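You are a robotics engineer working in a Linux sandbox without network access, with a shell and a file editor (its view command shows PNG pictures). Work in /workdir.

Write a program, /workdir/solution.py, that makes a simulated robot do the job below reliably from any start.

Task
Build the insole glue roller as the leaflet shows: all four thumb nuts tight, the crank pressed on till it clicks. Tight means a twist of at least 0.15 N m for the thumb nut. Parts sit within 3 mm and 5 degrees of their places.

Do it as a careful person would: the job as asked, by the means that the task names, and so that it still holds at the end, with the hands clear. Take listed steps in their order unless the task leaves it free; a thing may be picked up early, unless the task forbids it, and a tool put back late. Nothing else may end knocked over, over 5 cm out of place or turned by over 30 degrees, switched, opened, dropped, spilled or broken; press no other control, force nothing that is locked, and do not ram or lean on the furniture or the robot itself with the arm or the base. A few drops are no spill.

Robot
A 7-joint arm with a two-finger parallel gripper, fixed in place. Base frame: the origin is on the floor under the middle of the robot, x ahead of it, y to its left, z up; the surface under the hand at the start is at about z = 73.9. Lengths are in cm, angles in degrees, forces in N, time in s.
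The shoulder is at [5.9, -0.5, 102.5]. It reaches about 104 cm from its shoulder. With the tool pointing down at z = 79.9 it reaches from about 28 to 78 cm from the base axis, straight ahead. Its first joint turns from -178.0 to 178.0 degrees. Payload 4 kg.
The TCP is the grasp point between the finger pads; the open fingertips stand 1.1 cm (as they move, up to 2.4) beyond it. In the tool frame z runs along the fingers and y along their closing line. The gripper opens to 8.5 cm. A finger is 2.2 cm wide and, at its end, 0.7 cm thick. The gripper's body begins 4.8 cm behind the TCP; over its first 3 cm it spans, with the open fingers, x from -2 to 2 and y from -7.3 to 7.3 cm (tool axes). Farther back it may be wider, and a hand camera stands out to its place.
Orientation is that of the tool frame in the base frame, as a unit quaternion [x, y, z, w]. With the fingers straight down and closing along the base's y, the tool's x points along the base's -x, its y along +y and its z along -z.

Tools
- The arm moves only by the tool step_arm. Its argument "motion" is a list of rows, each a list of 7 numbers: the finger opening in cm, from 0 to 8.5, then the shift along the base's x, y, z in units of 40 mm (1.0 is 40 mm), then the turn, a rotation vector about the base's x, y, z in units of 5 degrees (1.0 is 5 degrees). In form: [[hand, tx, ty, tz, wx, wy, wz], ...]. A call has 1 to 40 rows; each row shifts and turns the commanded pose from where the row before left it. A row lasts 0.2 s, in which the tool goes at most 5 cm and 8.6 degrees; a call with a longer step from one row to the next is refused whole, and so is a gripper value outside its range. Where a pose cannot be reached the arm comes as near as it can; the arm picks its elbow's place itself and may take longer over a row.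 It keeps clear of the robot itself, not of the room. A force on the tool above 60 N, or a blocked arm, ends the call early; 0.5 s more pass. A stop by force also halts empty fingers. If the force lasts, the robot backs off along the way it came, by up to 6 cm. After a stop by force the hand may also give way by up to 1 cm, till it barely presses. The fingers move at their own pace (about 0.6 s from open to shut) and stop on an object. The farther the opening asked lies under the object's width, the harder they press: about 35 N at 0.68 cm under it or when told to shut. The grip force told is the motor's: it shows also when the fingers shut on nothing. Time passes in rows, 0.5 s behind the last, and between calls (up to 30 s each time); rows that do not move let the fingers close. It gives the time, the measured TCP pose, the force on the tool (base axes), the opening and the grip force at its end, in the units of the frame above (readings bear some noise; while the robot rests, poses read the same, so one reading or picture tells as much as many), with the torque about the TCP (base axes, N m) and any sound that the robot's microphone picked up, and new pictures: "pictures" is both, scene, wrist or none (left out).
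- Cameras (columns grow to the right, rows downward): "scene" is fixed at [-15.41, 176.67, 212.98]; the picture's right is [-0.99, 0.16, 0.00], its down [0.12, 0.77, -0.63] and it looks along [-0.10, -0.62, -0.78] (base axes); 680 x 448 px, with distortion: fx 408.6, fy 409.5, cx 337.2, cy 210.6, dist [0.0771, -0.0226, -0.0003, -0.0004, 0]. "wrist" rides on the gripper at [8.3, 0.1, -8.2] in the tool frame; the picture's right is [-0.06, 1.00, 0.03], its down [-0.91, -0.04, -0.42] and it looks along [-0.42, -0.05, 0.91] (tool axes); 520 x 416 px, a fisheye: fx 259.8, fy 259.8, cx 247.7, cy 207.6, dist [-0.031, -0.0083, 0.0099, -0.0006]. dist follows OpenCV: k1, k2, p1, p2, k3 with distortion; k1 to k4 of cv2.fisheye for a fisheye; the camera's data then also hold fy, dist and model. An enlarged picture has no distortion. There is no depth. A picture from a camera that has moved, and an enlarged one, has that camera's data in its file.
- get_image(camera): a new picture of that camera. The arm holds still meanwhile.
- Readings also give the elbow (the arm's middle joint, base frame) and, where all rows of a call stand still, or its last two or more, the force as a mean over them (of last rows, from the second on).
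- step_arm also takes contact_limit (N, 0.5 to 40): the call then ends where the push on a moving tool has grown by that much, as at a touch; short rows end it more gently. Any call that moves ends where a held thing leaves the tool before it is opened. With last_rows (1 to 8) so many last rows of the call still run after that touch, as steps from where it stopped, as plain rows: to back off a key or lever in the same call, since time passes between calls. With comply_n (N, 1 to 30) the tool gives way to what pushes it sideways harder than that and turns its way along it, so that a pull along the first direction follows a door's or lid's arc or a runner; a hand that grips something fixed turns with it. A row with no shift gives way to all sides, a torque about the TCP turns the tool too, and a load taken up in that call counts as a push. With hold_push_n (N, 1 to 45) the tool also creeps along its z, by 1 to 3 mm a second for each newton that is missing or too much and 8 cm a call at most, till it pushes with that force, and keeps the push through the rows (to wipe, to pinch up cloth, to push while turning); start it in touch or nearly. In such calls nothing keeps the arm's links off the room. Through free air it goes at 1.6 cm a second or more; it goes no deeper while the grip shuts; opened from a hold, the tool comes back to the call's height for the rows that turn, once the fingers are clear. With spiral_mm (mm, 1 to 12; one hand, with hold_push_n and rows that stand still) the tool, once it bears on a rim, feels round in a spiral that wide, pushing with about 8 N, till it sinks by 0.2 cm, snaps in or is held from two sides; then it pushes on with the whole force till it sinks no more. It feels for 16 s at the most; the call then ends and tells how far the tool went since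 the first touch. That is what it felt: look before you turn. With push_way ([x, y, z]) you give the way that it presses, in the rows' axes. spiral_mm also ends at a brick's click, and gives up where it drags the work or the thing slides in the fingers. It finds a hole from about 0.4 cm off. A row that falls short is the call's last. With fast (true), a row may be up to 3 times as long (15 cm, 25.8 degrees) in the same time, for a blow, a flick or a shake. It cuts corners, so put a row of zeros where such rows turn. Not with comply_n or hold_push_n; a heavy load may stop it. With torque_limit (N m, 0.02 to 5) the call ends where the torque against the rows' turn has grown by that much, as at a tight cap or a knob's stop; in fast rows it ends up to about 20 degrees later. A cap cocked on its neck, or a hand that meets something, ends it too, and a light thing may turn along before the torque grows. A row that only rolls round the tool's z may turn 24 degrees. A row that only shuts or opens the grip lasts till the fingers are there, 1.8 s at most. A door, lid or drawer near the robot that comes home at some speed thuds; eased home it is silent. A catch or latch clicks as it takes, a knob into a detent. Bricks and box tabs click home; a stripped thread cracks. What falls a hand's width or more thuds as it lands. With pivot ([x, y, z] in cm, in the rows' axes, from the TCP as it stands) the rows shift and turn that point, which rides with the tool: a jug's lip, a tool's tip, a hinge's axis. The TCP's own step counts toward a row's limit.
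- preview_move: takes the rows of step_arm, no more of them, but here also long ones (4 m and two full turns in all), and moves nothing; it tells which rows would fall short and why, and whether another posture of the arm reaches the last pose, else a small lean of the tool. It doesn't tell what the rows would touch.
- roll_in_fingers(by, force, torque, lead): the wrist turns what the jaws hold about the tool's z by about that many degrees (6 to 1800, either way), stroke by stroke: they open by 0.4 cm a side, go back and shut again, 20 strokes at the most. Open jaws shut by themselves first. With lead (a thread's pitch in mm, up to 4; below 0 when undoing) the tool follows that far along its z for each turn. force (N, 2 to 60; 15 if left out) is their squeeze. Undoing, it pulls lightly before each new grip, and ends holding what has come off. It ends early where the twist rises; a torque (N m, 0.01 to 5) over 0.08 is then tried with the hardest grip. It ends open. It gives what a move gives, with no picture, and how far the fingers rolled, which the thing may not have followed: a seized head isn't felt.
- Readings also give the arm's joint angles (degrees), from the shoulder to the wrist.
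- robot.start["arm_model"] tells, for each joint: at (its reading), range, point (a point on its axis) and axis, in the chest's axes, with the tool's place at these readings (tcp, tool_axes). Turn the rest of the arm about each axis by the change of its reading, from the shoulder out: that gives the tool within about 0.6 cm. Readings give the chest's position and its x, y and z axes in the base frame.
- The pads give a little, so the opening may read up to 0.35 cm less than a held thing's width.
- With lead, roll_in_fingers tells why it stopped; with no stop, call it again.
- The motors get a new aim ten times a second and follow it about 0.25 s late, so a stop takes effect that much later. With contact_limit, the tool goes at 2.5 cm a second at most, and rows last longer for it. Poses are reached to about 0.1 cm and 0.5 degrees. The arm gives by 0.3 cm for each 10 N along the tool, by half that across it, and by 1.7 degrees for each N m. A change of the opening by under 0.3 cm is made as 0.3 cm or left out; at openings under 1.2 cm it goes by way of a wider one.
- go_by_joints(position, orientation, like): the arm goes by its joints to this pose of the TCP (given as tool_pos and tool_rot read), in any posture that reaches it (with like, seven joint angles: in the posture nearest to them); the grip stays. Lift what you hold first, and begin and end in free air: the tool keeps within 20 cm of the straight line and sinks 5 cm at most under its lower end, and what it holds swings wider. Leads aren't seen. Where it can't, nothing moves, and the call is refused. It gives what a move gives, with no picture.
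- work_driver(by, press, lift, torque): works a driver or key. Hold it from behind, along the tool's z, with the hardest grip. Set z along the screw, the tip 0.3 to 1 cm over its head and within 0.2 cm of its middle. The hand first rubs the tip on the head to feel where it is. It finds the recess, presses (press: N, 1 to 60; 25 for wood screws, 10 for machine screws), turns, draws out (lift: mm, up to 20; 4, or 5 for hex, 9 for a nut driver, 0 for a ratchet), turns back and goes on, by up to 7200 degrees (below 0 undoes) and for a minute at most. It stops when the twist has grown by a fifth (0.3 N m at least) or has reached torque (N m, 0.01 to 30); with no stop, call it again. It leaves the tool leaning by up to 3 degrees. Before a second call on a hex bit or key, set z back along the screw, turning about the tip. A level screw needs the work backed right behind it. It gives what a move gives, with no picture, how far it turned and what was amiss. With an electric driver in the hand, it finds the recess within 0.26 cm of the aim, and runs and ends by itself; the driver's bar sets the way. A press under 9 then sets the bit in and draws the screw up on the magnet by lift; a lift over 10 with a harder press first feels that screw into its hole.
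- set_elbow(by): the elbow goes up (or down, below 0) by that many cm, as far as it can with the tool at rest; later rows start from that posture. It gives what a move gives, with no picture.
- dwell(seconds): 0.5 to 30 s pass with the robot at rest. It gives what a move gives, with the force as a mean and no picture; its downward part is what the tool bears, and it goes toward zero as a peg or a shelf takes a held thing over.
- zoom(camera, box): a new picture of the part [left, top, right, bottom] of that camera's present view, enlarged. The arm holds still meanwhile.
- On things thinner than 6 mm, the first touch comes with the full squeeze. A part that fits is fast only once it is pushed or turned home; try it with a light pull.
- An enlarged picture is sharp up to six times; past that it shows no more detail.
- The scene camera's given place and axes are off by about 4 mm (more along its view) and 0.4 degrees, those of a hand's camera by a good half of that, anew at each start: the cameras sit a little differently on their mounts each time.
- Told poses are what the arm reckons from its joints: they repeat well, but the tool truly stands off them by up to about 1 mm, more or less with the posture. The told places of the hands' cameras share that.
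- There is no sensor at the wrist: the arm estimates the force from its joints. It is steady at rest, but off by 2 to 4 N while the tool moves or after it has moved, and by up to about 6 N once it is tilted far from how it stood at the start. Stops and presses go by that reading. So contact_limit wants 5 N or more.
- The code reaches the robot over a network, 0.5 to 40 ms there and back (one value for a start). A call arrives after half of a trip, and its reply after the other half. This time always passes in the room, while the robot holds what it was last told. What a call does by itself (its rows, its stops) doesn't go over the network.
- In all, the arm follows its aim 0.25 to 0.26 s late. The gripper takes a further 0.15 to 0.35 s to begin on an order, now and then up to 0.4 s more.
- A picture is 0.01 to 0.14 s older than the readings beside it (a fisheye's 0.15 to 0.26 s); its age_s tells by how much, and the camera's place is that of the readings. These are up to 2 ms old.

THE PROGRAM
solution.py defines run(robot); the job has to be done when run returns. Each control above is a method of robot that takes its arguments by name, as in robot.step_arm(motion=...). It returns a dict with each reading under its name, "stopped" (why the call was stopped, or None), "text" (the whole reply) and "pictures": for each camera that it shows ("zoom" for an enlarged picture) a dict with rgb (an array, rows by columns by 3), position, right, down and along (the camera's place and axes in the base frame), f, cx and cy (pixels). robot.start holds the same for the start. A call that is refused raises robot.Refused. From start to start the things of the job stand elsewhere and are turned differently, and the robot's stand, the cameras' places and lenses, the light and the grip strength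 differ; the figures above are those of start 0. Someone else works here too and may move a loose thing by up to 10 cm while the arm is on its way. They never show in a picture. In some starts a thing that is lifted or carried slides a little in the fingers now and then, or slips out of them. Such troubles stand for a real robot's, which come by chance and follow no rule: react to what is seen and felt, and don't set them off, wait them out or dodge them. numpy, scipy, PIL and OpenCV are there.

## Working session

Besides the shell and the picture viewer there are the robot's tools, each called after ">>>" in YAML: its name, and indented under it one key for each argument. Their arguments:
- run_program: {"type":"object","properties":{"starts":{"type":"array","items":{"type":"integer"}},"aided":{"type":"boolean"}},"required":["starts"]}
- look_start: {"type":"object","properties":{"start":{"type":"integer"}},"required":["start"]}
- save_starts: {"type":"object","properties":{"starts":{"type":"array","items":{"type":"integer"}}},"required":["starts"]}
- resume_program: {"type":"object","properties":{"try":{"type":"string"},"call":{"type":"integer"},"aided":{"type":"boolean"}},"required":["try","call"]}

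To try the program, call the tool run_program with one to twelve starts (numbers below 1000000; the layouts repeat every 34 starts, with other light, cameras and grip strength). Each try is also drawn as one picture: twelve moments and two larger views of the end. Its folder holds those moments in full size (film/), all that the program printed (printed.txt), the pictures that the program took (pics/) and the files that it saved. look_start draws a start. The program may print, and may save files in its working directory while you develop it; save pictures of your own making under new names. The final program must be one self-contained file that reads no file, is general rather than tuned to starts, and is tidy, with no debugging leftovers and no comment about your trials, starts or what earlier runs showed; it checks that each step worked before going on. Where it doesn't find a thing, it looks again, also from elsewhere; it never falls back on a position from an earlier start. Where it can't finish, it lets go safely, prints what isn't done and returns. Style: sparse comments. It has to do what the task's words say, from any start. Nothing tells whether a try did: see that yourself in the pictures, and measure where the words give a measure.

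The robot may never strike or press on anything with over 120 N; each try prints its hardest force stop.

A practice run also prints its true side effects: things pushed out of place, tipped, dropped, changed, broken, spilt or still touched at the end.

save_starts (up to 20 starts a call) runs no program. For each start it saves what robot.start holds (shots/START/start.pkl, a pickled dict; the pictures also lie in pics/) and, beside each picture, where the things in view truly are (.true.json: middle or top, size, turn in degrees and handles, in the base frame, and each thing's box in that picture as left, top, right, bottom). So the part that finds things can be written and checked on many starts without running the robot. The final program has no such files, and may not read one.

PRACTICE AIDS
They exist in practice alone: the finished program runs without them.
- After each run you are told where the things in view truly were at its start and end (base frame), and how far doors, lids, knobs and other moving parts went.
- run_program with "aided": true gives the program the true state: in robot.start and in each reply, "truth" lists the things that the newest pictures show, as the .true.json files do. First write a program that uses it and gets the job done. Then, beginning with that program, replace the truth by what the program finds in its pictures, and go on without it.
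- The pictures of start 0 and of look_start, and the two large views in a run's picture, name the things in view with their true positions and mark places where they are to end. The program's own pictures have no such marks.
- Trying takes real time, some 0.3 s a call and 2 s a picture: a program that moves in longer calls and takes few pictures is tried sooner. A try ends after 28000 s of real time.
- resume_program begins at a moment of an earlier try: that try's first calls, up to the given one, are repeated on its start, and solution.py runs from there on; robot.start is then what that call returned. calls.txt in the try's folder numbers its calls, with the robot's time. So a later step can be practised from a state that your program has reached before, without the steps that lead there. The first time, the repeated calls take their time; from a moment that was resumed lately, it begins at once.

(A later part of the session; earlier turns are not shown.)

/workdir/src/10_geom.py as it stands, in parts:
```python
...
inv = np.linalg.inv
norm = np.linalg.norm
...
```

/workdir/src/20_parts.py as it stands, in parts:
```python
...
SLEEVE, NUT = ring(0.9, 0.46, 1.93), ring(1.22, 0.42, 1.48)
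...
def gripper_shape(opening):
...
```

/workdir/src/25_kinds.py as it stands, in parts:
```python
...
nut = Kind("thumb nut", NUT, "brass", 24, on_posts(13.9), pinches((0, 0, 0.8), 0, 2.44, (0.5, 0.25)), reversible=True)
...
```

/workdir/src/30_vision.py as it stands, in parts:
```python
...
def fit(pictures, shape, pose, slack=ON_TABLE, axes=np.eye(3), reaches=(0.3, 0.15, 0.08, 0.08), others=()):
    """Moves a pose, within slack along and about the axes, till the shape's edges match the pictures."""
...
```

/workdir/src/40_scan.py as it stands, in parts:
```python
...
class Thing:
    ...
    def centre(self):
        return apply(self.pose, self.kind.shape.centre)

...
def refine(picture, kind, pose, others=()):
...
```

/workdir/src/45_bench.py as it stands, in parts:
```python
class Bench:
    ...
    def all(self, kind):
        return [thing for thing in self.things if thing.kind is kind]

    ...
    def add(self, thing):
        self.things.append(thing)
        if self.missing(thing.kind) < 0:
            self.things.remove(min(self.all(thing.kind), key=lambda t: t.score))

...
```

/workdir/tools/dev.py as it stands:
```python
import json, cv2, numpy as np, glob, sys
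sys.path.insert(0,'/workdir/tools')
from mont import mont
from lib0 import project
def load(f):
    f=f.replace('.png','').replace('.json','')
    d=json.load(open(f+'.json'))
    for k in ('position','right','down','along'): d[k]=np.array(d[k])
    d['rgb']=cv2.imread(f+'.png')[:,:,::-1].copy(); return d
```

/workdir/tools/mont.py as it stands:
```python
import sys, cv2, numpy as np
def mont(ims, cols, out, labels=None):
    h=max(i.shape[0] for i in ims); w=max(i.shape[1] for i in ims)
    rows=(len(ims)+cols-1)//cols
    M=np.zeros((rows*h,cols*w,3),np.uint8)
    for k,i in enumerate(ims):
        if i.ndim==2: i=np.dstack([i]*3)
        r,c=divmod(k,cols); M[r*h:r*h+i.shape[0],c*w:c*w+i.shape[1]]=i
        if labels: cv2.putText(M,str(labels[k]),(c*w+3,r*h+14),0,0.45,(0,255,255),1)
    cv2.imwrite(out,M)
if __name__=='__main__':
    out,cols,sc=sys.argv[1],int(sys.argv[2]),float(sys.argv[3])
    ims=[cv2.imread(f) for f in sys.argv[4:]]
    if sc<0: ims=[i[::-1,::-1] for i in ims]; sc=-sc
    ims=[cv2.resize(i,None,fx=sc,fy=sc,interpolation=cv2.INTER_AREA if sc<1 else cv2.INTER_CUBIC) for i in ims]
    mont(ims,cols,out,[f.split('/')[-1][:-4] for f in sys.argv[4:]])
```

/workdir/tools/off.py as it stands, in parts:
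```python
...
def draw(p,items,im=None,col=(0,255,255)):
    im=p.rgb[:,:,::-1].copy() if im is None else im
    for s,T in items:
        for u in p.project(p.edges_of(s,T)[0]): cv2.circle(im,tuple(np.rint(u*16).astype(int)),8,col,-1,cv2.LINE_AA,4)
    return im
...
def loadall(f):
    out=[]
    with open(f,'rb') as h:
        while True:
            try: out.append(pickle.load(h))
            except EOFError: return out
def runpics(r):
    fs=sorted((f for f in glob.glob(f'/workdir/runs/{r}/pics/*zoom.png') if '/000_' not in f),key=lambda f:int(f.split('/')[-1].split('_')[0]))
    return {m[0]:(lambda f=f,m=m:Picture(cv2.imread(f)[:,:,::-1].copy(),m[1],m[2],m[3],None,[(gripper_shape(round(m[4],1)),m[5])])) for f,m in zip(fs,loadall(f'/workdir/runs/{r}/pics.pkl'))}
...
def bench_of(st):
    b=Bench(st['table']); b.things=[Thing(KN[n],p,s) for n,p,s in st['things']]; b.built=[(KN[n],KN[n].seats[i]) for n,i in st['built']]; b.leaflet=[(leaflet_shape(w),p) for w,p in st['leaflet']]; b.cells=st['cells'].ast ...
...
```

```bash
cd /workdir && cat src/60_eyes.py src/70_build.py; cat tools/b.sh tools/devwrap.py tmp/exp.py tools/ed.py tools/pics.py tools/off.py
```

```text
# ---------------------------------------------------------------- looking about

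class Scout:
    """Carries the camera over the table and keeps the bench up to date."""

    def __init__(self, robot):
        self.arm, self.bench = Arm(robot), Bench(TABLE_ABOUT)
        self.planner = Planner(self.arm, self.bench)
        self.load, self.grip = None, None

    def raised(self, pose, height=TRAVEL):
        """The pose, raised till the hand and its load are at least so high above the table."""
        points = hand_shape(round(self.arm.grip, 1)).hull
        if self.load:
            points = np.vstack([points, apply(inv(self.grip.pose), self.load.shape.hull)])
        return shift(max(0, self.bench.table + height - apply(self.arm.leaned(pose), points)[:, 2].min()) * Z) @ pose

    def travel(self, goal):
        """Goes to above goal, over the posts and the leaflet."""
        arm, sheet = self.arm, self.bench.leaflet_points()
        hand = hand_shape(round(arm.grip, 1))

        def route(laps):
            for height in TRAVEL, 22, 27, 33:
                ends = self.raised(arm.aim, height), self.raised(goal, height)
                path = [self.raised(pose, height) for pose in arm.swing(*ends, laps)]
                bodies = [(hand, pose) for pose in path]
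                bodies += [(self.load.shape, pose @ inv(self.grip.pose)) for pose in path if self.load]
                if clearance(sheet, bodies) > 1.5:
                    break
            return line(arm.aim, ends[0], 3) + path + line(ends[1], self.raised(goal), 3) + [self.raised(goal)] * 2

        path = route(0)
        if abs(arm.twist(goal)) > 140 and not arm.can_follow(path):
            other_way = route(-np.sign(arm.twist(goal)))
            path = other_way if arm.can_follow(other_way) else path
        arm.go(path)

    def station(self, azimuth, distance, height=42, tilt=18, spin=0):
        """Puts the camera above a place on the table."""
        pose = hand_pose(0 * Z, azimuth + spin, tilt)
        eye = self.arm.shoulder * (X + Y) + distance * heading(azimuth) + (self.bench.table + height) * Z
        self.arm.grip = self.arm.grip if self.load else OPEN
        self.travel(shift(eye - apply(pose, self.arm.mount[:3, 3])) @ pose)

    def polar(self, point):
        return self.arm.azimuth(point), norm((point - self.arm.shoulder)[:2])

    def find_base(self):
        arm, bench, first = self.arm, self.bench, self.arm.azimuth(self.arm.aim[:3, 3])
        for distance, swing in itertools.product((55, 68, 42), (0, -25, 25, -50, 50, -80, 80)):
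            with suppress(Trouble):
                self.station(first + swing, distance)
            for thing in Patch(arm.look(), bench.table, []).explain({base: [np.eye(4)]}):
                pose = fit([arm.zoom(thing.hull)], BASE, thing.pose, (5, 5, 2, 0, 0, 20), reaches=(0.6, 0.4, 0.25, 0.15))
                if self.measure_base(pose):
                    return
        raise Trouble("the base is not to be seen")

    def measure_base(self, pose):
        """Takes the camera's true mount from views round the base, and the table's height from a touch on it."""
        arm, bench = self.arm, self.bench
        azimuth, distance = self.polar(pose[:3, 3])
        self.station(azimuth, min(distance + 6, 70), 44, 24)
        score, *sheet = find_leaflet(arm.look(), pose[:3, 3] + 22 * heading(azimuth), azimuth)
        bench.leaflet = [sheet] if score > 0.4 else []
        pictures = []
        for side in azimuth + np.array([135, 45, -45, -135]):
            self.travel(hand_pose(apply(pose, 24 * Z) + 2 * heading(side), side))
            pictures.append(arm.zoom(apply(pose, BASE.hull)))
        change, pose = calibrate(pictures, pose)
        if np.mean([picture.support(BASE, pose) for picture in pictures]) < 0.6:
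            return False
        arm.mount, bench.table, arm.grip = arm.mount @ change, pose[2, 3], 0.0
        touch = min((pose @ hand_pose((PLATE + fingertip(0)) * Z, yaw) for yaw in (0, 180)),
                    key=lambda tool: abs(arm.twist(tool)))
        self.travel(touch)
        arm.lower(touch, slow=1.0, beyond=0.9, limit=6)
        error = arm.touch_height() - touch[2, 3]
        arm.move(self.raised(touch))
        if abs(error) > 0.75:
            return False
        arm.mount, bench.table = shift(-error * Z) @ arm.mount, bench.table + error
        bench.add(Thing(base, shift(error * Z) @ pose))
        return True

    def relocate(self, thing, span=1.0):
        """Takes a close look at a thing and corrects its pose. Tells whether it is still about there."""
        kind, others = thing.kind, self.bench.bodies(thing.centre, 14, thing)
        picture = self.arm.zoom(thing.hull, 22 + 10 * span * (span > 2))
        if self.load:
            picture.blockers.append((self.load.shape, self.arm.pose @ inv(self.grip.pose)))
        step, spins = 0.2 + span / 30, [a * Z for a in (0, -3, 3, -6, 6, -10, 10) if not (a and kind.round_in(thing.pose))]
        coarse = picture.search(kind.shape, thing.pose, lattice(step, span * X, span * Y), spins, 1.5 * step, others)[1]
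        poses = [refine(picture, kind, start, others) for start in (thing.pose, coarse)]
        scores = [picture.support(kind.shape, pose, others, 0.15) for pose in poses]
        if max(scores) > SURE:
            thing.pose = poses[np.argmax(scores)]
        return max(scores) > SURE

    def observe(self, fallen=()):
        """Checks the things in view and looks into what is unexplained. Tells whether anything has changed."""
        bench, picture = self.bench, self.arm.look()
        before = {thing: thing.centre for thing in bench.things}
        for thing in before:
            shape, others = thing.kind.shape, bench.bodies(thing.centre, 14, thing) + bench.leaflet
            in_view = picture.shows(apply(thing.pose, shape.probes), others).mean() > 0.6
            if in_view and thing.kind.seats and angle(thing.centre - picture.eye, -Z) < 50:
                if picture.support(shape, thing.pose, others, 0.4) < 0.55 and not self.relocate(thing):
                    bench.things.remove(thing)
        for outline in bench.strangers(picture)[:14]:
            near = outline.mean(0)
            if any(map(bench.missing, KINDS)) and picture.shows(outline, bench.bodies(near, 14)).mean() > 0.3:
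                bench.identify(self.arm.zoom(outline, 20), near, [kind for kind in fallen if bench.missing(kind)])
        return len(before) != len(bench.things) or any(norm(t.centre - before.get(t, 0)) > 0.4 for t in bench.things)

    def survey(self, kinds, near=None, fallen=()):
        """Looks from one place after another till all things of these kinds are found."""
        middle = self.arm.azimuth(self.bench.base.centre)
        places = [] if near is None else [self.polar(near)]
        places += [(middle + swing, distance) for swing, distance in (
            (0, 46), (30, 46), (-33, 46), (-30, 68), (0, 68), (30, 68), (16, 38), (-16, 38), (-55, 38), (-52, 60),
            (-42, 78), (-16, 78), (16, 78), (52, 60), (60, 38))]
        for azimuth, distance in places:
            if not any(map(self.bench.missing, kinds)):
                return
            with suppress(Trouble):
                self.station(azimuth, np.clip(distance, 38, 78))
            self.observe(fallen)


# ---------------------------------------------------------------- handling parts

class Handler(Scout):
    """Takes parts, carries them and puts them down."""

    def take(self, kind, plan):
        """Returns False where the plan has to be made anew because something has been moved."""
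        arm, thing, grip = self.arm, plan.pick.target, plan.grip
        hold = inv(thing.pose) @ plan.pick.tool
        arm.grip = OPEN
        self.travel(plan.pick.tool)
        if self.observe():
            return False
        arm.move(self.raised(plan.pick.tool, 8), 2, rest=2)
        if not self.relocate(thing):
            self.bench.things.remove(thing)
        tool = thing.pose @ hold
        if thing not in self.bench.things or norm((tool - plan.pick.tool)[:3] * (4, 4, 4, 1)) > 0.5:
            return False
        arm.grip = min(OPEN, grip.width + 2 * plan.pick.gap)
        arm.move(self.raised(tool, 8), rest=2)
        if arm.lower(tool):
            raise Trouble(f"the hand met something on its way to the {kind.name}")
        arm.set_grip(grip.width - kind.squeeze, 6)
        self.bench.things.remove(thing)
        self.load, self.grip = kind, grip
        self.check_hold()
        return True

    def check_hold(self):
        if abs(self.arm.opening - self.grip.width) > 0.35 or self.arm.reading["gripper_force"] < 3:
            raise Trouble(f"the {self.load.name} is not in the fingers")

    def look_at_load(self):
        """Corrects the grip if the part has slid in the fingers."""
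        self.check_hold()
        arm, shape = self.arm, self.load.shape
        pose, axes = arm.pose @ inv(self.grip.pose), arm.pose[:3, :3]
        picture = arm.zoom(apply(pose, shape.hull), 25)
        slid = picture.search(shape, pose, lattice(0.12, 1.5 * axes[:, 0], 1.5 * axes[:, 2]),
                              np.outer(np.arange(-30, 31, 3), axes[:, 1]), 0.15)[1]
        slack = (0.5, 0.1, 0.5, 0 if self.load.rolls else 1, 10, 0.3)
        poses = [fit([picture], shape, start, slack, axes) for start in (pose, slid)]
        scores = [picture.support(shape, found) + 0.04 * (found is poses[0]) for found in poses]
        seen = poses[np.argmax(scores)]
        log('  inhand', apply(inv(arm.pose) @ seen, shape.centre) - apply(inv(arm.pose) @ pose, shape.centre), turn_between(pose, seen) @ axes, np.array(scores), arm.opening)
        centre = apply(pose, shape.centre)
        slide, ray = apply(seen, shape.centre) - centre, unit(centre - picture.eye)
        slide -= ray * np.clip(slide @ ray, -0.15, 0.15)
        tip = turn_between(pose, seen) @ axes[:, 1]
        if max(scores) > 0.45 and (norm(slide) > 0.07 or abs(tip) > 1 + 2 / shape.radius):
            slide -= axes[:, 1] * (slide @ axes[:, 1])
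            tip *= abs(tip) > 1 + 2 / shape.radius
            self.grip = self.grip._replace(pose=inv(shift(slide) @ turn(tip * axes[:, 1], centre) @ pose) @ arm.pose)

    def look_at_base(self):
        thing = self.bench.base
        old = thing.pose
        if not (self.relocate(thing, 0.6) or self.relocate(thing, 11)):
            raise Trouble("the base is not where it was")
        log('  base', d6(old, thing.pose)[[0, 1, 5]])

    def let_go(self, gap):
        arm = self.arm
        arm.set_grip(self.grip.width + 2 * gap, 5)
        self.load = None
        arm.move(shift(1.5 * Z) @ arm.aim, 0.6)
        arm.move(self.raised(arm.aim), 2)

    def set_down(self, stop):
        arm, kind = self.arm, self.load
        pose = stop.tool @ inv(self.grip.pose)
        self.travel(stop.tool)
        self.look_at_load()
        arm.move(self.raised(pose @ self.grip.pose, 8), 2)
        arm.lower(pose @ self.grip.pose, beyond=0.3, limit=6)
        self.check_hold()
        self.let_go(stop.gap)
        self.bench.add(Thing(kind, stop.target))

    def aim_at_seat(self, stop):
        """Looks at the load and at the base from above the seat, and returns where the hand has to go."""
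        self.travel(stop.tool)
        self.look_at_base()
        self.look_at_load()
        obstacles = self.bench.obstacles(self.bench.base.centre)
        fresh = self.planner.seat(self.load, self.grip, obstacles, like=stop)
        if fresh is NOWHERE:
            raise Trouble(f"the {self.load.name} has slid too far in the fingers")
        self.arm.move(shift((self.arm.aim[2, 3] - fresh.tool[2, 3]) * Z) @ fresh.tool, 1)
        return fresh

    def lower_into(self, stop, depth, beyond):
        """Threads the load onto its seat and lowers it to depth above it."""
        arm, kind = self.arm, self.load
        entry = kind.entry - stop.target[2, 3] - kind.shape.low[2]
        for nudge in 0 * X, 0 * X, X, -X, Y, -Y:
            stop = self.aim_at_seat(stop)
            tool = shift(0.13 * unit((stop.tool[:3, :3] @ nudge) * (X + Y))) @ stop.tool
            heights = [entry + 0.4, max(entry - 0.5, depth), depth + 0.5, depth - beyond]
            path = [arm.aim]
            for height, pace in zip(heights, (0.5, 0.16, 0.5, 0.16)):
                if tool[2, 3] + height < path[-1][2, 3]:
                    path += line(path[-1], shift(height * Z) @ tool, pace)
            arm.feel(path)
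            left = arm.pose[2, 3] - tool[2, 3]
            log('  left', left, 'want', depth, 'entry', entry, arm.force)
            self.check_hold()
            if left < depth + 0.4 or (kind.slides and left < min(entry - 0.8, 1.6)):
                return stop
            arm.move(self.raised(arm.aim), 1)
        raise Trouble(f"the {kind.name} does not go onto its seat")

    def height_over_seat(self, kind, seat):
        """How far above its seat a part is seen, or None if it is not there."""
        pose, others = self.bench.base.pose @ seat, self.bench.bodies(self.bench.base.centre, 3)
        picture = self.arm.zoom(apply(pose, kind.shape.hull), 25)
        near = picture.search(kind.shape, pose, np.outer(np.arange(0, 1.7, 0.1), Z), [0 * Z], 0.15, others)[1]
        poses = [fit([picture], kind.shape, start, (0.02, 0.02, 0.3, 0, 0, 0.3), others=others) for start in (pose, near)]
        scores = [picture.support(kind.shape, found, others, 0.15) + 0.05 * (found is poses[0]) for found in poses]
        log('  seen', d6(pose, poses[np.argmax(scores)])[[0, 1, 2, 5]], np.array(scores))
        return poses[np.argmax(scores)][2, 3] - pose[2, 3] if max(scores) > SURE else None

    def build_in(self, stop):
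        kind = self.load
        stop = self.lower_into(stop, stop.drop, 0 if stop.drop else 0.25)
        self.let_go(stop.gap)
        self.arm.set_grip(OPEN, 4)
        self.height_over_seat(kind, stop.target)
        self.bench.built.append((kind, stop.target))

    def fetch(self, kind):
        """Gets a part of this kind into the hand in a grip that suits a seat, and returns that seat's stop."""
        for _ in range(10):
            if not self.bench.all(kind):
                self.survey([kind], self.arm.aim[:3, 3], [kind])
            if not self.bench.all(kind):
                raise Trouble(f"no {kind.name} is to be seen")
            direct = self.planner.to_seat(kind)
            plan = direct or self.planner.to_table(kind)
            if not plan:
                raise Trouble(f"the {kind.name} cannot be got at")
            log(kind.name, 'direct' if direct else 'RELAY', 'cost', plan.grip.cost, plan.pick.cost, plan.place.cost, 'w', plan.grip.width, 'tilt', angle(plan.pick.tool[:3, 2], -Z), 'drop', plan.place.drop)
            if self.take(kind, plan):
                if direct:
                    return plan.place
                self.set_down(plan.place)
        raise Trouble(f"the {kind.name} cannot be got hold of")


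#!/bin/sh
cd /workdir; cat src/*.py tools/devwrap.py ${1:-tmp/exp.py} > solution.py; cd tmp && python ../solution.py; rm -f log.txt
# ---- dev only: logging of calls, pictures and state
import pickle as _pk, time as _tm, os as _os
np.set_printoptions(precision=2,suppress=True,linewidth=200)
cv2.setNumThreads(1)
_LOG=open('log.txt','a',buffering=1); _N=[0]; _PICS={}
def log(*a): print(f'[{_N[0]}]',*[round(float(x),2) if isinstance(x,(float,np.floating)) else x for x in a],file=_LOG)
def d6(a,b): return np.r_[(inv(a)@b)[:3,3],turn_between(np.eye(4),inv(a)@b)]
_call=Arm.call
def _c(self,control,**k):
    r=_call(self,control,**k); _N[0]+=1
    if control=='zoom':
        p=self.picture(r['pictures']['zoom']); _pk.dump((_N[0],p.pose,p.f,p.centre,self.opening,p.blockers[0][1]),open('pics.pkl','ab'))
    extra=[l for l in r['text'].split('\n') if l.split(':')[0] not in ('time_s','tool_pos','tool_rot','force','torque','opening','gripper_force','joint angles','elbow','chest position','chest axes',"joints allow a turn about the tool's z of")]
    if control!='zoom': print(_N[0],control,len(k.get('motion',())),{a:b for a,b in k.items() if a!='motion'},r.get('time_s'),r.get('tool_pos'),r.get('force'),r.get('torque'),r.get('opening'),r.get('gripper_force'),r.get('joint angles'),' | '.join(extra)[:400],file=open('trace.txt','a'))
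    return r
Arm.call=_c
def snap(s,name='state'):
    b=s.bench
    _pk.dump(dict(n=_N[0],table=b.table,things=[(t.kind.name,t.pose,t.score) for t in b.things],built=[(k.name,[i for i,x in enumerate(k.seats) if x is seat][0]) for k,seat in b.built],leaflet=[(2*sh.high[0],p) for sh,p in b.leaflet],cells=b.cells.astype(np.int16),mount=s.arm.mount,told=s.arm.told_mount,lens={k:v for k,v in s.arm.lens.items() if k!='rgb'},shoulder=s.arm.shoulder,links=(s.arm.upper,s.arm.fore,s.arm.hand),aim=s.arm.aim,armgrip=s.arm.grip,load=s.load and s.load.name,grip=s.grip and tuple(s.grip),reading={k:v for k,v in s.arm.reading.items() if k not in('pictures','truth')}),open(name+'.pkl','ab'))
_id=Bench.identify
def _i(self,picture,near,fallen):
    t=_tm.time(); old=list(self.things); _id(self,picture,near,fallen); log('  identify',near[:2],[(x.kind.name,round(float(x.score),2)) for x in self.things if x not in old],'dropped' if any(x not in self.things for x in old) else '',_tm.time()-t)
Bench.identify=_i
def restore(s,f,n=None):
    sts=[]
    with open(f,'rb') as h:
        with suppress(EOFError):
            while True: sts.append(_pk.load(h))
    st=[x for x in sts if n is None or x['n']==n][-1]; KN={k.name:k for k in KINDS}; b=s.bench; _N[0]=st['n']
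    b.table=st['table']; b.things=[Thing(KN[n],p,c) for n,p,c in st['things']]; b.built=[(KN[n],KN[n].seats[i]) for n,i in st['built']]; b.leaflet=[(leaflet_shape(w),p) for w,p in st['leaflet']]; b.cells=st['cells'].astype(float)
    a=s.arm; a.mount=st['mount']; a.aim=st['aim']; a.grip=st['armgrip']; s.load=KN.get(st['load']); s.grip=st['grip'] and Grip(*st['grip']); a.reading=st['reading']
class Resumed:
    def __init__(self,robot,run): self._r=robot; self.start=_pk.load(open(f'/workdir/runs/{run}/start.pkl','rb')); keep_start(self)
    def __getattr__(self,k): return getattr(self._r,k)
def keep_start(robot): _pk.dump(dict(robot.start),open('start.pkl','wb'))
def run(robot):
    s=Handler(Resumed(robot,'012_start0')); restore(s,'/workdir/runs/012_start0/state.pkl',212)
    for k in ORDER[:-2]:
        while s.bench.open_seats(k):
            stop=s.fetch(k); s.build_in(stop); snap(s); log('SNAP',s.arm.reading['time_s'])
    stop=s.fetch(nut); stop=s.aim_at_seat(stop); snap(s); log('SNAP',stop.tool[:3,3]); a=s.arm
    a.lower(shift(0,0,1.5)@stop.tool,1,1,6); log(a.pose[:3,3]); s.look_at_load(); snap(s); log('SNAP')
    for i in range(3):
        r=a.call('roll_in_fingers',by=1080,force=15,torque=.2,lead=1.25); log(a.pose[:3,3],r['time_s'],r['opening'],[k for k in r],r['text'][-500:]); a.zoom(apply(stop.tool@inv(s.grip.pose),NUT.hull),30)
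import glob
def F(f): return f if '/' in f else glob.glob(f'/workdir/src/{f}*')[0]
def sub(f,*pairs):
    f=F(f); s=open(f).read()
    for a,b in zip(pairs[::2],pairs[1::2]):
        assert s.count(a)==1,(f,a,s.count(a)); s=s.replace(a,b)
    open(f,'w').write(s)
def cut(f,a,b,new):
    f=F(f); s=open(f).read(); i=s.index(a); j=s.index(b,i+1) if b else len(s)
    open(f,'w').write(s[:i]+new+s[j:])
exec(open('/workdir/tools/off.py').read())
# usage: pics.py run scale cols n1 n2 a-b ...
P=runpics(sys.argv[1]); sc=float(sys.argv[2]); ns=[]
for a in sys.argv[4:]:
    lo,hi=(a.split('-')*2)[:2]; ns+=[n for n in P if int(lo)<=n<=int(hi)]
mont([cv2.resize(P[n]().rgb[:,:,::-1],None,fx=sc,fy=sc,interpolation=cv2.INTER_AREA) for n in ns],int(sys.argv[3]),'/workdir/tmp/a.png',ns)
import sys,glob,pickle,time; sys.path.insert(0,'/workdir/tools')
from mont import mont
for _f in sorted(glob.glob('/workdir/src/*.py')): exec(compile(open(_f).read(),_f,'exec'))
np.set_printoptions(precision=2,suppress=True,linewidth=200)
def data(s): return pickle.load(open(sorted(glob.glob(f'/workdir/runs/00[89]_start{s}/data.pkl'))[0],'rb'))
STARTS=[2,9,33,20,32,30,14,23,19,4,8,28,16,29]
def mk(d,k): return Picture(k['rgb'],k['pose'],k['f'],k['centre'],k['fisheye'],[(gripper_shape(round(k['opening'],1)),k['pose']@inv(d['mount']))])
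def draw(p,items,im=None,col=(0,255,255)):
    im=p.rgb[:,:,::-1].copy() if im is None else im
    for s,T in items:
        for u in p.project(p.edges_of(s,T)[0]): cv2.circle(im,tuple(np.rint(u*16).astype(int)),8,col,-1,cv2.LINE_AA,4)
    return im
def wide(d,k,f=300,n=520):
    p=mk(d,k); r,c=np.indices((n,n)); ray=np.dstack([(c-n/2)/f,(r-n/2)/f,np.ones((n,n))])
    m=p.project(apply(p.pose,ray)).astype(np.float32)
    return Picture(cv2.remap(p.rgb,m,None,cv2.INTER_CUBIC),p.pose,f,(n/2,n/2),None,p.blockers)
def loadall(f):
    out=[]
    with open(f,'rb') as h:
        while True:
            try: out.append(pickle.load(h))
            except EOFError: return out
def runpics(r):
    fs=sorted((f for f in glob.glob(f'/workdir/runs/{r}/pics/*zoom.png') if '/000_' not in f),key=lambda f:int(f.split('/')[-1].split('_')[0]))
    return {m[0]:(lambda f=f,m=m:Picture(cv2.imread(f)[:,:,::-1].copy(),m[1],m[2],m[3],None,[(gripper_shape(round(m[4],1)),m[5])])) for f,m in zip(fs,loadall(f'/workdir/runs/{r}/pics.pkl'))}
KN={k.name:k for k in KINDS}
def bench_of(st):
    b=Bench(st['table']); b.things=[Thing(KN[n],p,s) for n,p,s in st['things']]; b.built=[(KN[n],KN[n].seats[i]) for n,i in st['built']]; b.leaflet=[(leaflet_shape(w),p) for w,p in st['leaflet']]; b.cells=st['cells'].astype(float); return b
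def log(*a): pass
def d6(a,b): return np.r_[(inv(a)@b)[:3,3],turn_between(np.eye(4),inv(a)@b)]
class FakeRobot:
    def __init__(self,s): self.start=pickle.load(open(f'/workdir/shots/{s}/start.pkl','rb'))
```

```bash
cd /workdir && ls runs/013_start0/pics | head -12; ls runs/013_start0/pics | wc -l; python - <<'E'
exec(open('/workdir/tools/off.py').read())
m=loadall('/workdir/runs/013_start0/pics.pkl'); print(len(m),[x[0] for x in m][:12])
print([s['n'] for s in loadall('/workdir/runs/013_start0/state.pkl')])
E
tail -25 runs/013_start0/log.txt; tail -8 runs/013_start0/trace.txt | cut -c1-260; tail -12 runs/013_start0/calls.txt
```

```text
250_zoom.json
250_zoom.png
252_zoom.json
252_zoom.png
254_zoom.json
254_zoom.png
260_zoom.json
260_zoom.png
261_zoom.json
261_zoom.png
268_zoom.json
268_zoom.png
80
39 [214, 216, 221, 222, 229, 230, 237, 239, 241, 246, 247, 253]
[237, 261, 287, 312, 336]
[279]   inhand [ 0.24 -0.01 -0.31] [ -0.2  -24.25   0.04] [0.81 0.99] 1.65
[282]   left -0.13 want 0 entry 4.73 [-1.   1.6  3.1]
[287]   seen [ 0.   -0.03 -0.01 -0.  ] [1.04 0.99]
[287] SNAP 607.6
[287] buffer sleeve direct cost 0.5 0.5 1.23 w 1.8 tilt 15.0 drop 0
[296]   base [-0.   -0.02 -0.02]
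[297]   inhand [-0.09 -0.04  0.15] [-0.11 -0.14 -0.  ] [1.   0.97] 1.65
[300]   left 2.78 want 0 entry 4.73 [-0.9 -0.1 -0.6]
[303]   base [-0.    0.03  0.19]
[304]   inhand [ 0.03 -0.04  0.  ] [-0.04 -0.45 -0.  ] [1.02 0.98] 1.8
[307]   left -0.19 want 0 entry 4.73 [-0.3  0.5  2.1]
[312]   seen [ 0.   -0.01 -0.14 -0.  ] [1.04 0.99]
[312] SNAP 658.4
[312] top bridge direct cost 0.0 0.0 0.02 w 2.4 tilt 0.0 drop 0
[321]   base [ 0.22 -0.04 -0.2 ]
[322]   inhand [-0.04 -0.01  0.11] [-0.09 -0.1   0.03] [0.89 0.85] 2.41
[325]   left 2.76 want 0 entry 2.73 [1.7 0.2 0.7]
[328]   base [-0.28 -0.    0.06]
[329]   inhand [-0.04 -0.05  0.12] [-0.11  0.17 -0.11] [0.9  0.86] 2.41
[331]   left -0.03 want 0 entry 2.73 [-1.4  0.9  3.3]
[336]   seen [ 0.03  0.03 -0.14  0.04] [0.89 0.84]
[336] SNAP 704.1
[336] thumb nut direct cost 0.0 0.0 0.65 w 2.44 tilt 0.0 drop 0
[345]   base [ 0.07  0.02 -0.02]
[346]   inhand [-0.36  0.02  0.46] [-0.03 -5.08  0.01] [0.93 0.92] 2.32
334 step_arm 4 {} 702.0 [56.71, -4.81, 93.74] [-1.4, 0.3, 0.6] [-0.01, -0.2, 0.05] 2.93 0.1 [-5.7, 32.1, -0.1, 83.1, 0.0, 64.5, 9.3] 
335 step_arm 4 {} 704.1 [56.72, -4.81, 93.72] [-1.9, 1.0, -0.1] [-0.09, -0.17, 0.08] 8.53 0.0 [-5.7, 32.3, -0.1, 82.9, 0.0, 64.8, 9.3] mean force: [-1.77, 0.76, 0.19]
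337 step_arm 10 {} 707.3 [62.31, -16.43, 92.49] [-1.8, 1.0, 1.3] [-0.09, -0.29, 0.04] 8.53 0.1 [-13.9, 43.0, 5.2, 65.2, -3.8, 71.9, 3.9] mean force: [-0.84, 0.84, 1.05]
339 step_arm 9 {} 709.8 [62.26, -16.44, 83.0] [-0.2, 0.5, -0.5] [-0.12, 0.04, 0.02] 8.53 0.0 [-14.0, 48.8, 4.7, 72.4, -4.3, 59.0, 4.4] mean force: [-0.17, 0.63, -0.46]
341 step_arm 5 {} 711.4 [62.23, -16.41, 84.26] [0.3, -0.6, -1.0] [0.08, 0.07, -0.08] 3.65 0.0 [-14.0, 47.8, 4.8, 71.8, -4.2, 60.5, 4.3] mean force: [0.11, -0.57, -0.84]
342 step_arm 23 {'contact_limit': 8} 716.5 [62.29, -16.41, 76.69] [-0.4, -0.7, 0.7] [0.09, -0.02, 0.06] 3.65 0.1 [-14.2, 53.9, 4.4, 74.7, -4.7, 51.5, 4.7] 
343 step_arm 6 {} 718.7 [62.3, -16.42, 76.7] [-0.3, -0.7, 0.9] [0.07, -0.02, 0.06] 2.41 26.8 [-14.2, 53.9, 4.4, 74.7, -4.7, 51.5, 4.7] mean force: [-0.32, -0.79, 0.83]
344 step_arm 17 {} 722.6 [49.14, -7.95, 94.04] [0.3, -0.1, 0.4] [0.09, 0.19, 0.0] 2.32 21.0 [-8.2, 23.5, 3.4, 97.2, -1.6, 59.3, 1.1] mean force: [0.32, 0.14, 0.49]
335 704.1 s step_arm
336 704.1 s zoom
337 707.3 s step_arm
338 707.3 s zoom
339 709.8 s step_arm
340 709.8 s zoom
341 711.4 s step_arm
342 716.5 s step_arm
343 718.7 s step_arm
344 722.6 s step_arm
345 722.6 s zoom
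346 722.8 s zoom
```

```bash
cd /workdir && python - <<'E'
s=open('tools/off.py').read()
s=s.replace("for f,m in zip(fs,loadall(f'/workdir/runs/{r}/pics.pkl'))}","for f,m in list(zip(fs[::-1],loadall(f'/workdir/runs/{r}/pics.pkl')[::-1]))[::-1]}")
open('tools/off.py','w').write(s)
E
python - <<'E'
exec(open('/workdir/tools/off.py').read())
P=runpics('013_start0'); p=P[346]()
tool=p.blockers[0][1]; g=[g for g in nut.grips if g.cost==0][0]
im=draw(p,[(NUT,tool@inv(g.pose))])
mont([im,P[340]().rgb[:,:,::-1],P[345]().rgb[:,:,::-1]],3,'/workdir/tmp/a.png',[346,340,345])
E
```

```text
(no output)
```

View /workdir/tmp/a.png

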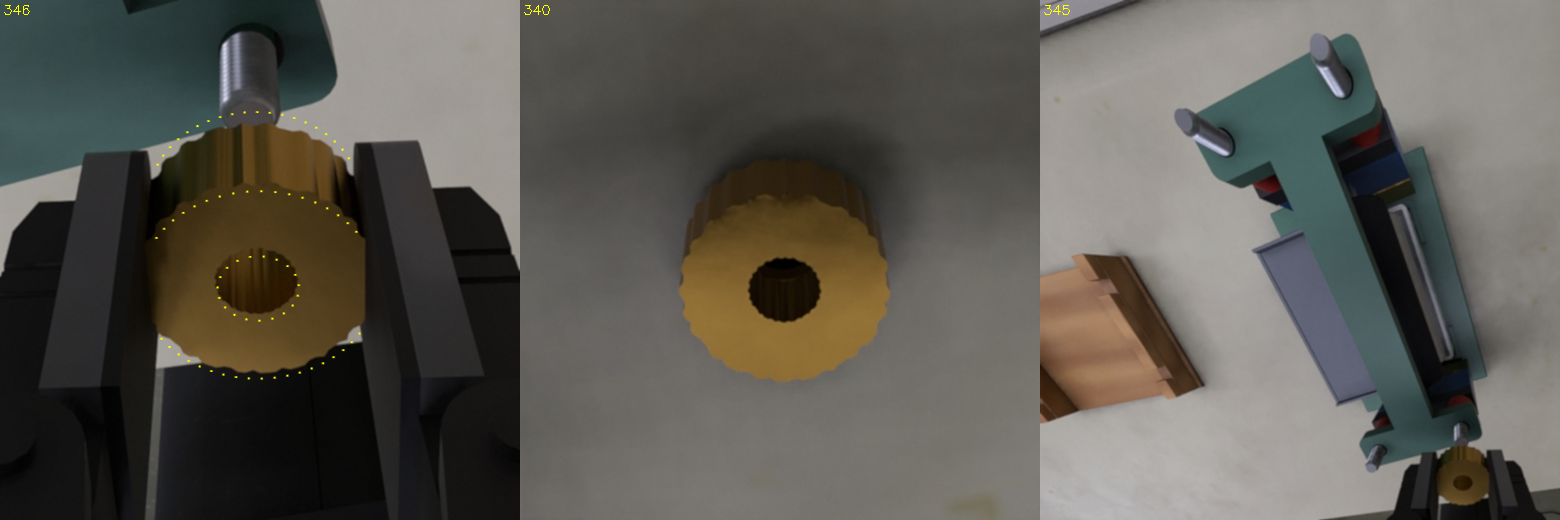

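```bash
cd /workdir && python - <<'E'
import glob,json,collections
S=collections.defaultdict(set)
for f in glob.glob('shots/*/pics/*.true.json')+glob.glob('runs/*/pics/*.true.json'):
    d=json.load(open(f))
    items=d if isinstance(d,list) else d.get('things',d)
    for t in items:
        if isinstance(t,dict): S[t.get('name')].add(str(t.get('size')))
for k,v in S.items(): print(k,sorted(v)[:6])
E
cat tools/dims.py | head -40
```

```text
glue roller base ['[19.0, 13.5, 15.6]']
glue trough ['[12.1, 5.8, 2.2]']
bottom bearing ['[1.8, 7.6, 3.2]']
ribbed roller ['[4.4, 4.4, 19.9]']
feed plate ['[12.0, 5.3, 6.1]']
middle bearing ['[1.8, 7.6, 4.4]']
rubber roller ['[4.4, 4.4, 17.8]']
bearing cover ['[1.8, 7.6, 1.6]']
buffer sleeve ['[1.8, 1.8, 2.0]']
top bridge ['[17.8, 7.6, 1.0]']
thumb nut ['[2.5, 2.5, 1.5]']
import sys; sys.path.insert(0,'/workdir/tools')
from dev import load, mont
exec(open('/workdir/src/10_geom.py').read()); exec(open('/workdir/src/30_vision.py').read())
np.set_printoptions(precision=3,suppress=True,linewidth=200)
def P(f):
    d=load(f); T=np.eye(4); T[:3,:3]=Rotation.from_matrix(np.c_[d['right'],d['down'],d['along']]).as_matrix(); T[:3,3]=d['position']
    p=Picture(d['rgb'],T,d['f'],(d['cx'],d['cy']),d.get('dist')); p.told=T.copy(); return p
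def draw(p,items,im=None):
    im=p.rgb[:,:,::-1].copy() if im is None else im
    for s,T in items:
        for u in p.project(p.edges_of(s,T)[0]): cv2.circle(im,tuple(np.rint(u*16).astype(int)),10,(0,255,255),-1,cv2.LINE_AA,4)
    return im
S2=(-1,1)
def base(d): return Shape([box(d['hx'],(d['y0'],d['y1']),(0,d['h']))]+[rod(2,(i*d['px'],j*d['py']),(1,d['ph']),d['pr']) for i in S2 for j in S2]+[rod(2,(i*d['px'],j*d['py']),(d['top']-.03,d['top']),d['tr']) for i in S2 for j in S2]
  +[rod(2,(i*d['qx'],d['qy']),(1,d['qh']-.25),d['qr']) for i in S2]+[rod(2,(i*d['qx'],d['qy']),(d['qh']-.03,d['qh']),d['qt']) for i in S2]+[box((i*d['rx0'],i*d['rx1']),d['ry1'],(1,d['rh'])) for i in S2]+[box((i*d['re'],i*d['rx1']),(j*d['ry0'],j*d['ry1']),(1,d['rh'])) for i in S2 for j in S2],step=.3)
def bear(d): return Shape([box(d['w'],d['l'],(0,d['h']))],[rod(2,(0,j*d['p']),(0,d['h']),d['r']) for j in S2]+[rod(0,(0,d['h']),d['w'],d['g'])],[((-.9,j*d['g'],d['h']),(.9,j*d['g'],d['h'])) for j in S2])
def cover(d): return Shape([box(d['w'],d['l'],(0,d['h']))],[rod(2,(0,j*d['p']),(0,d['h']),d['r']) for j in S2])
def ring(d): return Shape([rod(2,(0,0),(0,d['h']),d['R'])],[rod(2,(0,0),(0,d['h']),d['r'])],step=.2)
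def trough(d): return Shape([box(d['l'],d['w'],(0,d['h']))],[box(d['l']-d['t'],d['w']-d['t'],(.3,d['h']))])
def bridge(d): return Shape([box(8,d['w'],(0,d['h']))]+[box((i*d['a'],i*d['b']),d['l'],(0,d['h'])) for i in S2],[rod(2,(i*d['px'],j*d['py']),(0,d['h']),d['r']) for i in S2 for j in S2])
def roller(d): return Shape([rod(0,(0,0),d['l'],d['R']),rod(0,(0,0),d['cl'],d['cr']),rod(0,(0,0),(-d['a'],d['b']),d['r'])])
def feed(d): return Shape([box(d['l']-d['t'],(d['y0'],d['y0']+d['wt']),(0,d['wh'])),box(d['l'],(d['y0']+d['wt'],2.65),(d['h']-.3,d['h']))]+[box((i*(d['l']-d['t']),i*d['l']),(d['y0']+d['wt'],2.65),(d['s0'],d['s1'])) for i in S2]+[rod(2,(i*d['tx'],d['ty']),(0,d['h']-.1),d['tr']) for i in S2])
def crank(d): return Shape([rod(0,(0,0),(0,d['t']),d['R']),rod(0,(0,0),(0,d['hl']),d['hr']),rod(0,(0,d['hz']),(1,3.6),d['r0']),rod(0,(0,d['hz']),(3.6,d['l']),d['r1'])])
def stand(d): return Shape([box((d['x0'],d['x1']),d['w'],(0,d['h'])),box(d['ux'],d['uy'],(0,d['uh']))])
def cradle(d): return Shape([box(d['b'],d['w'],(0,d['f']))]+[box((i*d['a'],i*d['b']),d['w'],(0,d['h'])) for i in S2])
at=lambda x,y,a,z=0:shift(x,y,73.9+z)@turn(a*Z)
M=[('base',base,dict(hx=9.5,y0=-8.2,y1=5.3,h=1.4,px=7.8,py=2.7,ph=15.3,pr=.4,top=15.6,tr=.3,qx=4.5,qy=-5.6,qh=4.2,qr=.4,qt=.28,rx0=6.2,rx1=6.6,ry0=3.02,ry1=3.42,re=3.5,rh=1.8),at(56.6,-3.3,-176)@shift(0,1.45,0)),
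('bb',bear,dict(w=.9,l=3.8,h=3.2,p=2.7,r=.47,g=.56),at(34.2,0,177)),('bb2',bear,dict(w=.9,l=3.8,h=3.2,p=2.7,r=.47,g=.56),at(46.5,-46.6,95)),('mb',bear,dict(w=.9,l=3.8,h=4.4,p=2.7,r=.47,g=.56),at(45.4,-19.9,43)),
('cov',cover,dict(w=.9,l=3.8,h=1.6,p=2.7,r=.47),at(52.3,-19,-16)),('cov2',cover,dict(w=.9,l=3.8,h=1.6,p=2.7,r=.47),at(57,-39.4,-131)),
('nut',ring,dict(h=1.3,R=1.2,r=.38),at(62.2,-16.4,0)),('sleeve',ring,dict(h=2,R=.9,r=.48),at(65.1,-27.8,0)),('trough',trough,dict(l=6.05,w=2.9,h=2.2,t=.25),at(40.8,12.4,-51)),
('bridge',bridge,dict(w=1.25,h=1,a=6.6,b=8.9,l=3.8,px=7.8,py=2.7,r=.47),at(42.5,31.1,-139)),
('rib',roller,dict(l=5.5,R=2.2,cl=6.8,cr=.7,a=8.9,b=11,r=.5),at(56.7,27.4,-93.5,3)@shift(-1.05,0,0)),('rub',roller,dict(l=5.5,R=2.2,cl=6.8,cr=.7,a=8.9,b=8.9,r=.5),at(64.5,28,-94,3)),
('feed',feed,dict(l=6,t=.2,y0=-2.65,wt=.25,wh=5.6,h=5.3,s0=5,s1=6.1,tx=4.6,ty=-.4,tr=.9),at(42,-2.6,-90)),
('crank',crank,dict(t=1.4,R=2.75,hl=2.5,hr=1.1,hz=-1.9,r0=.53,r1=.6,l=5.2),at(48.55,-35.55,-90,4.6)),
('stand',stand,dict(x0=-2,x1=2,w=1.8,h=.4,ux=.55,uy=1.2,uh=5.7),at(48.6,-34.7,-90)),('cradle',cradle,dict(b=8.45,a=7.25,w=6.5,f=.4,h=3.3),at(60.6,28.2,-94))]
if __name__=='__main__':
    import glob
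    pics=[P(f) for f in sorted(glob.glob('runs/006_start0/pics/*zoom.png'))]
    M=[list(m) for m in M]; cor=shift(0,.28,.02)@turn([.125,.044,.28]); zs=0
    for it,reach in enumerate((.4,.3,.2,.15,.12,.1,.08,.08,.08,.08)):
```

```bash
cd /workdir && python - <<'E'
exec(open('/workdir/tools/off.py').read())
P=runpics('013_start0'); st=loadall('runs/013_start0/state.pkl')[-1]; b=bench_of(st)
p=P[340](); t=min(b.all(nut),key=lambda t:norm(t.centre[:2]-[62.3,-16.4]))
pose=refine(p,nut,t.pose); print(pose[:3,3],p.eye,p.f,p.centre)
im=draw(p,[(NUT,pose)])
q=P[346](); tool=q.blockers[0][1]; print(inv(tool)@q.pose,q.f,q.centre); print(st['told'])
im2=draw(q,[(gripper_shape(2.3),tool)]) 
q.blockers=[]
im2=draw(q,[(gripper_shape(2.3),tool)]) 
g=[g for g in nut.grips if g.cost==0][0]; print(inv(g.pose))
s=fit([q],NUT,tool@inv(g.pose),(0.5,.1,.5,1,10,.3),tool[:3,:3]); im2=draw(q,[(NUT,s)],im2,(0,0,255))
mont([cv2.resize(i,None,fx=1.5,fy=1.5) for i in (im,im2)],2,'/workdir/tmp/a.png',[340,346])
E
```

```text
[ 62.28 -16.4   73.93] [ 69.97 -18.5   91.27] 1493.2 [198.1 245.2]
[[-0.06 -0.91 -0.42  7.97]
 [ 1.   -0.04 -0.04 -0.01]
 [ 0.02 -0.42  0.91 -8.25]
 [ 0.    0.    0.    1.  ]] 1153.1 [193.3 -24.4]
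[[-0.06 -0.91 -0.42  8.23]
 [ 1.   -0.04 -0.05  0.04]
 [ 0.03 -0.42  0.91 -8.15]
 [ 0.    0.    0.    1.  ]]
[[ 1.    0.    0.    0.  ]
 [-0.   -1.   -0.   -0.  ]
 [-0.   -0.   -1.    2.68]
 [ 0.    0.    0.    1.  ]]
```

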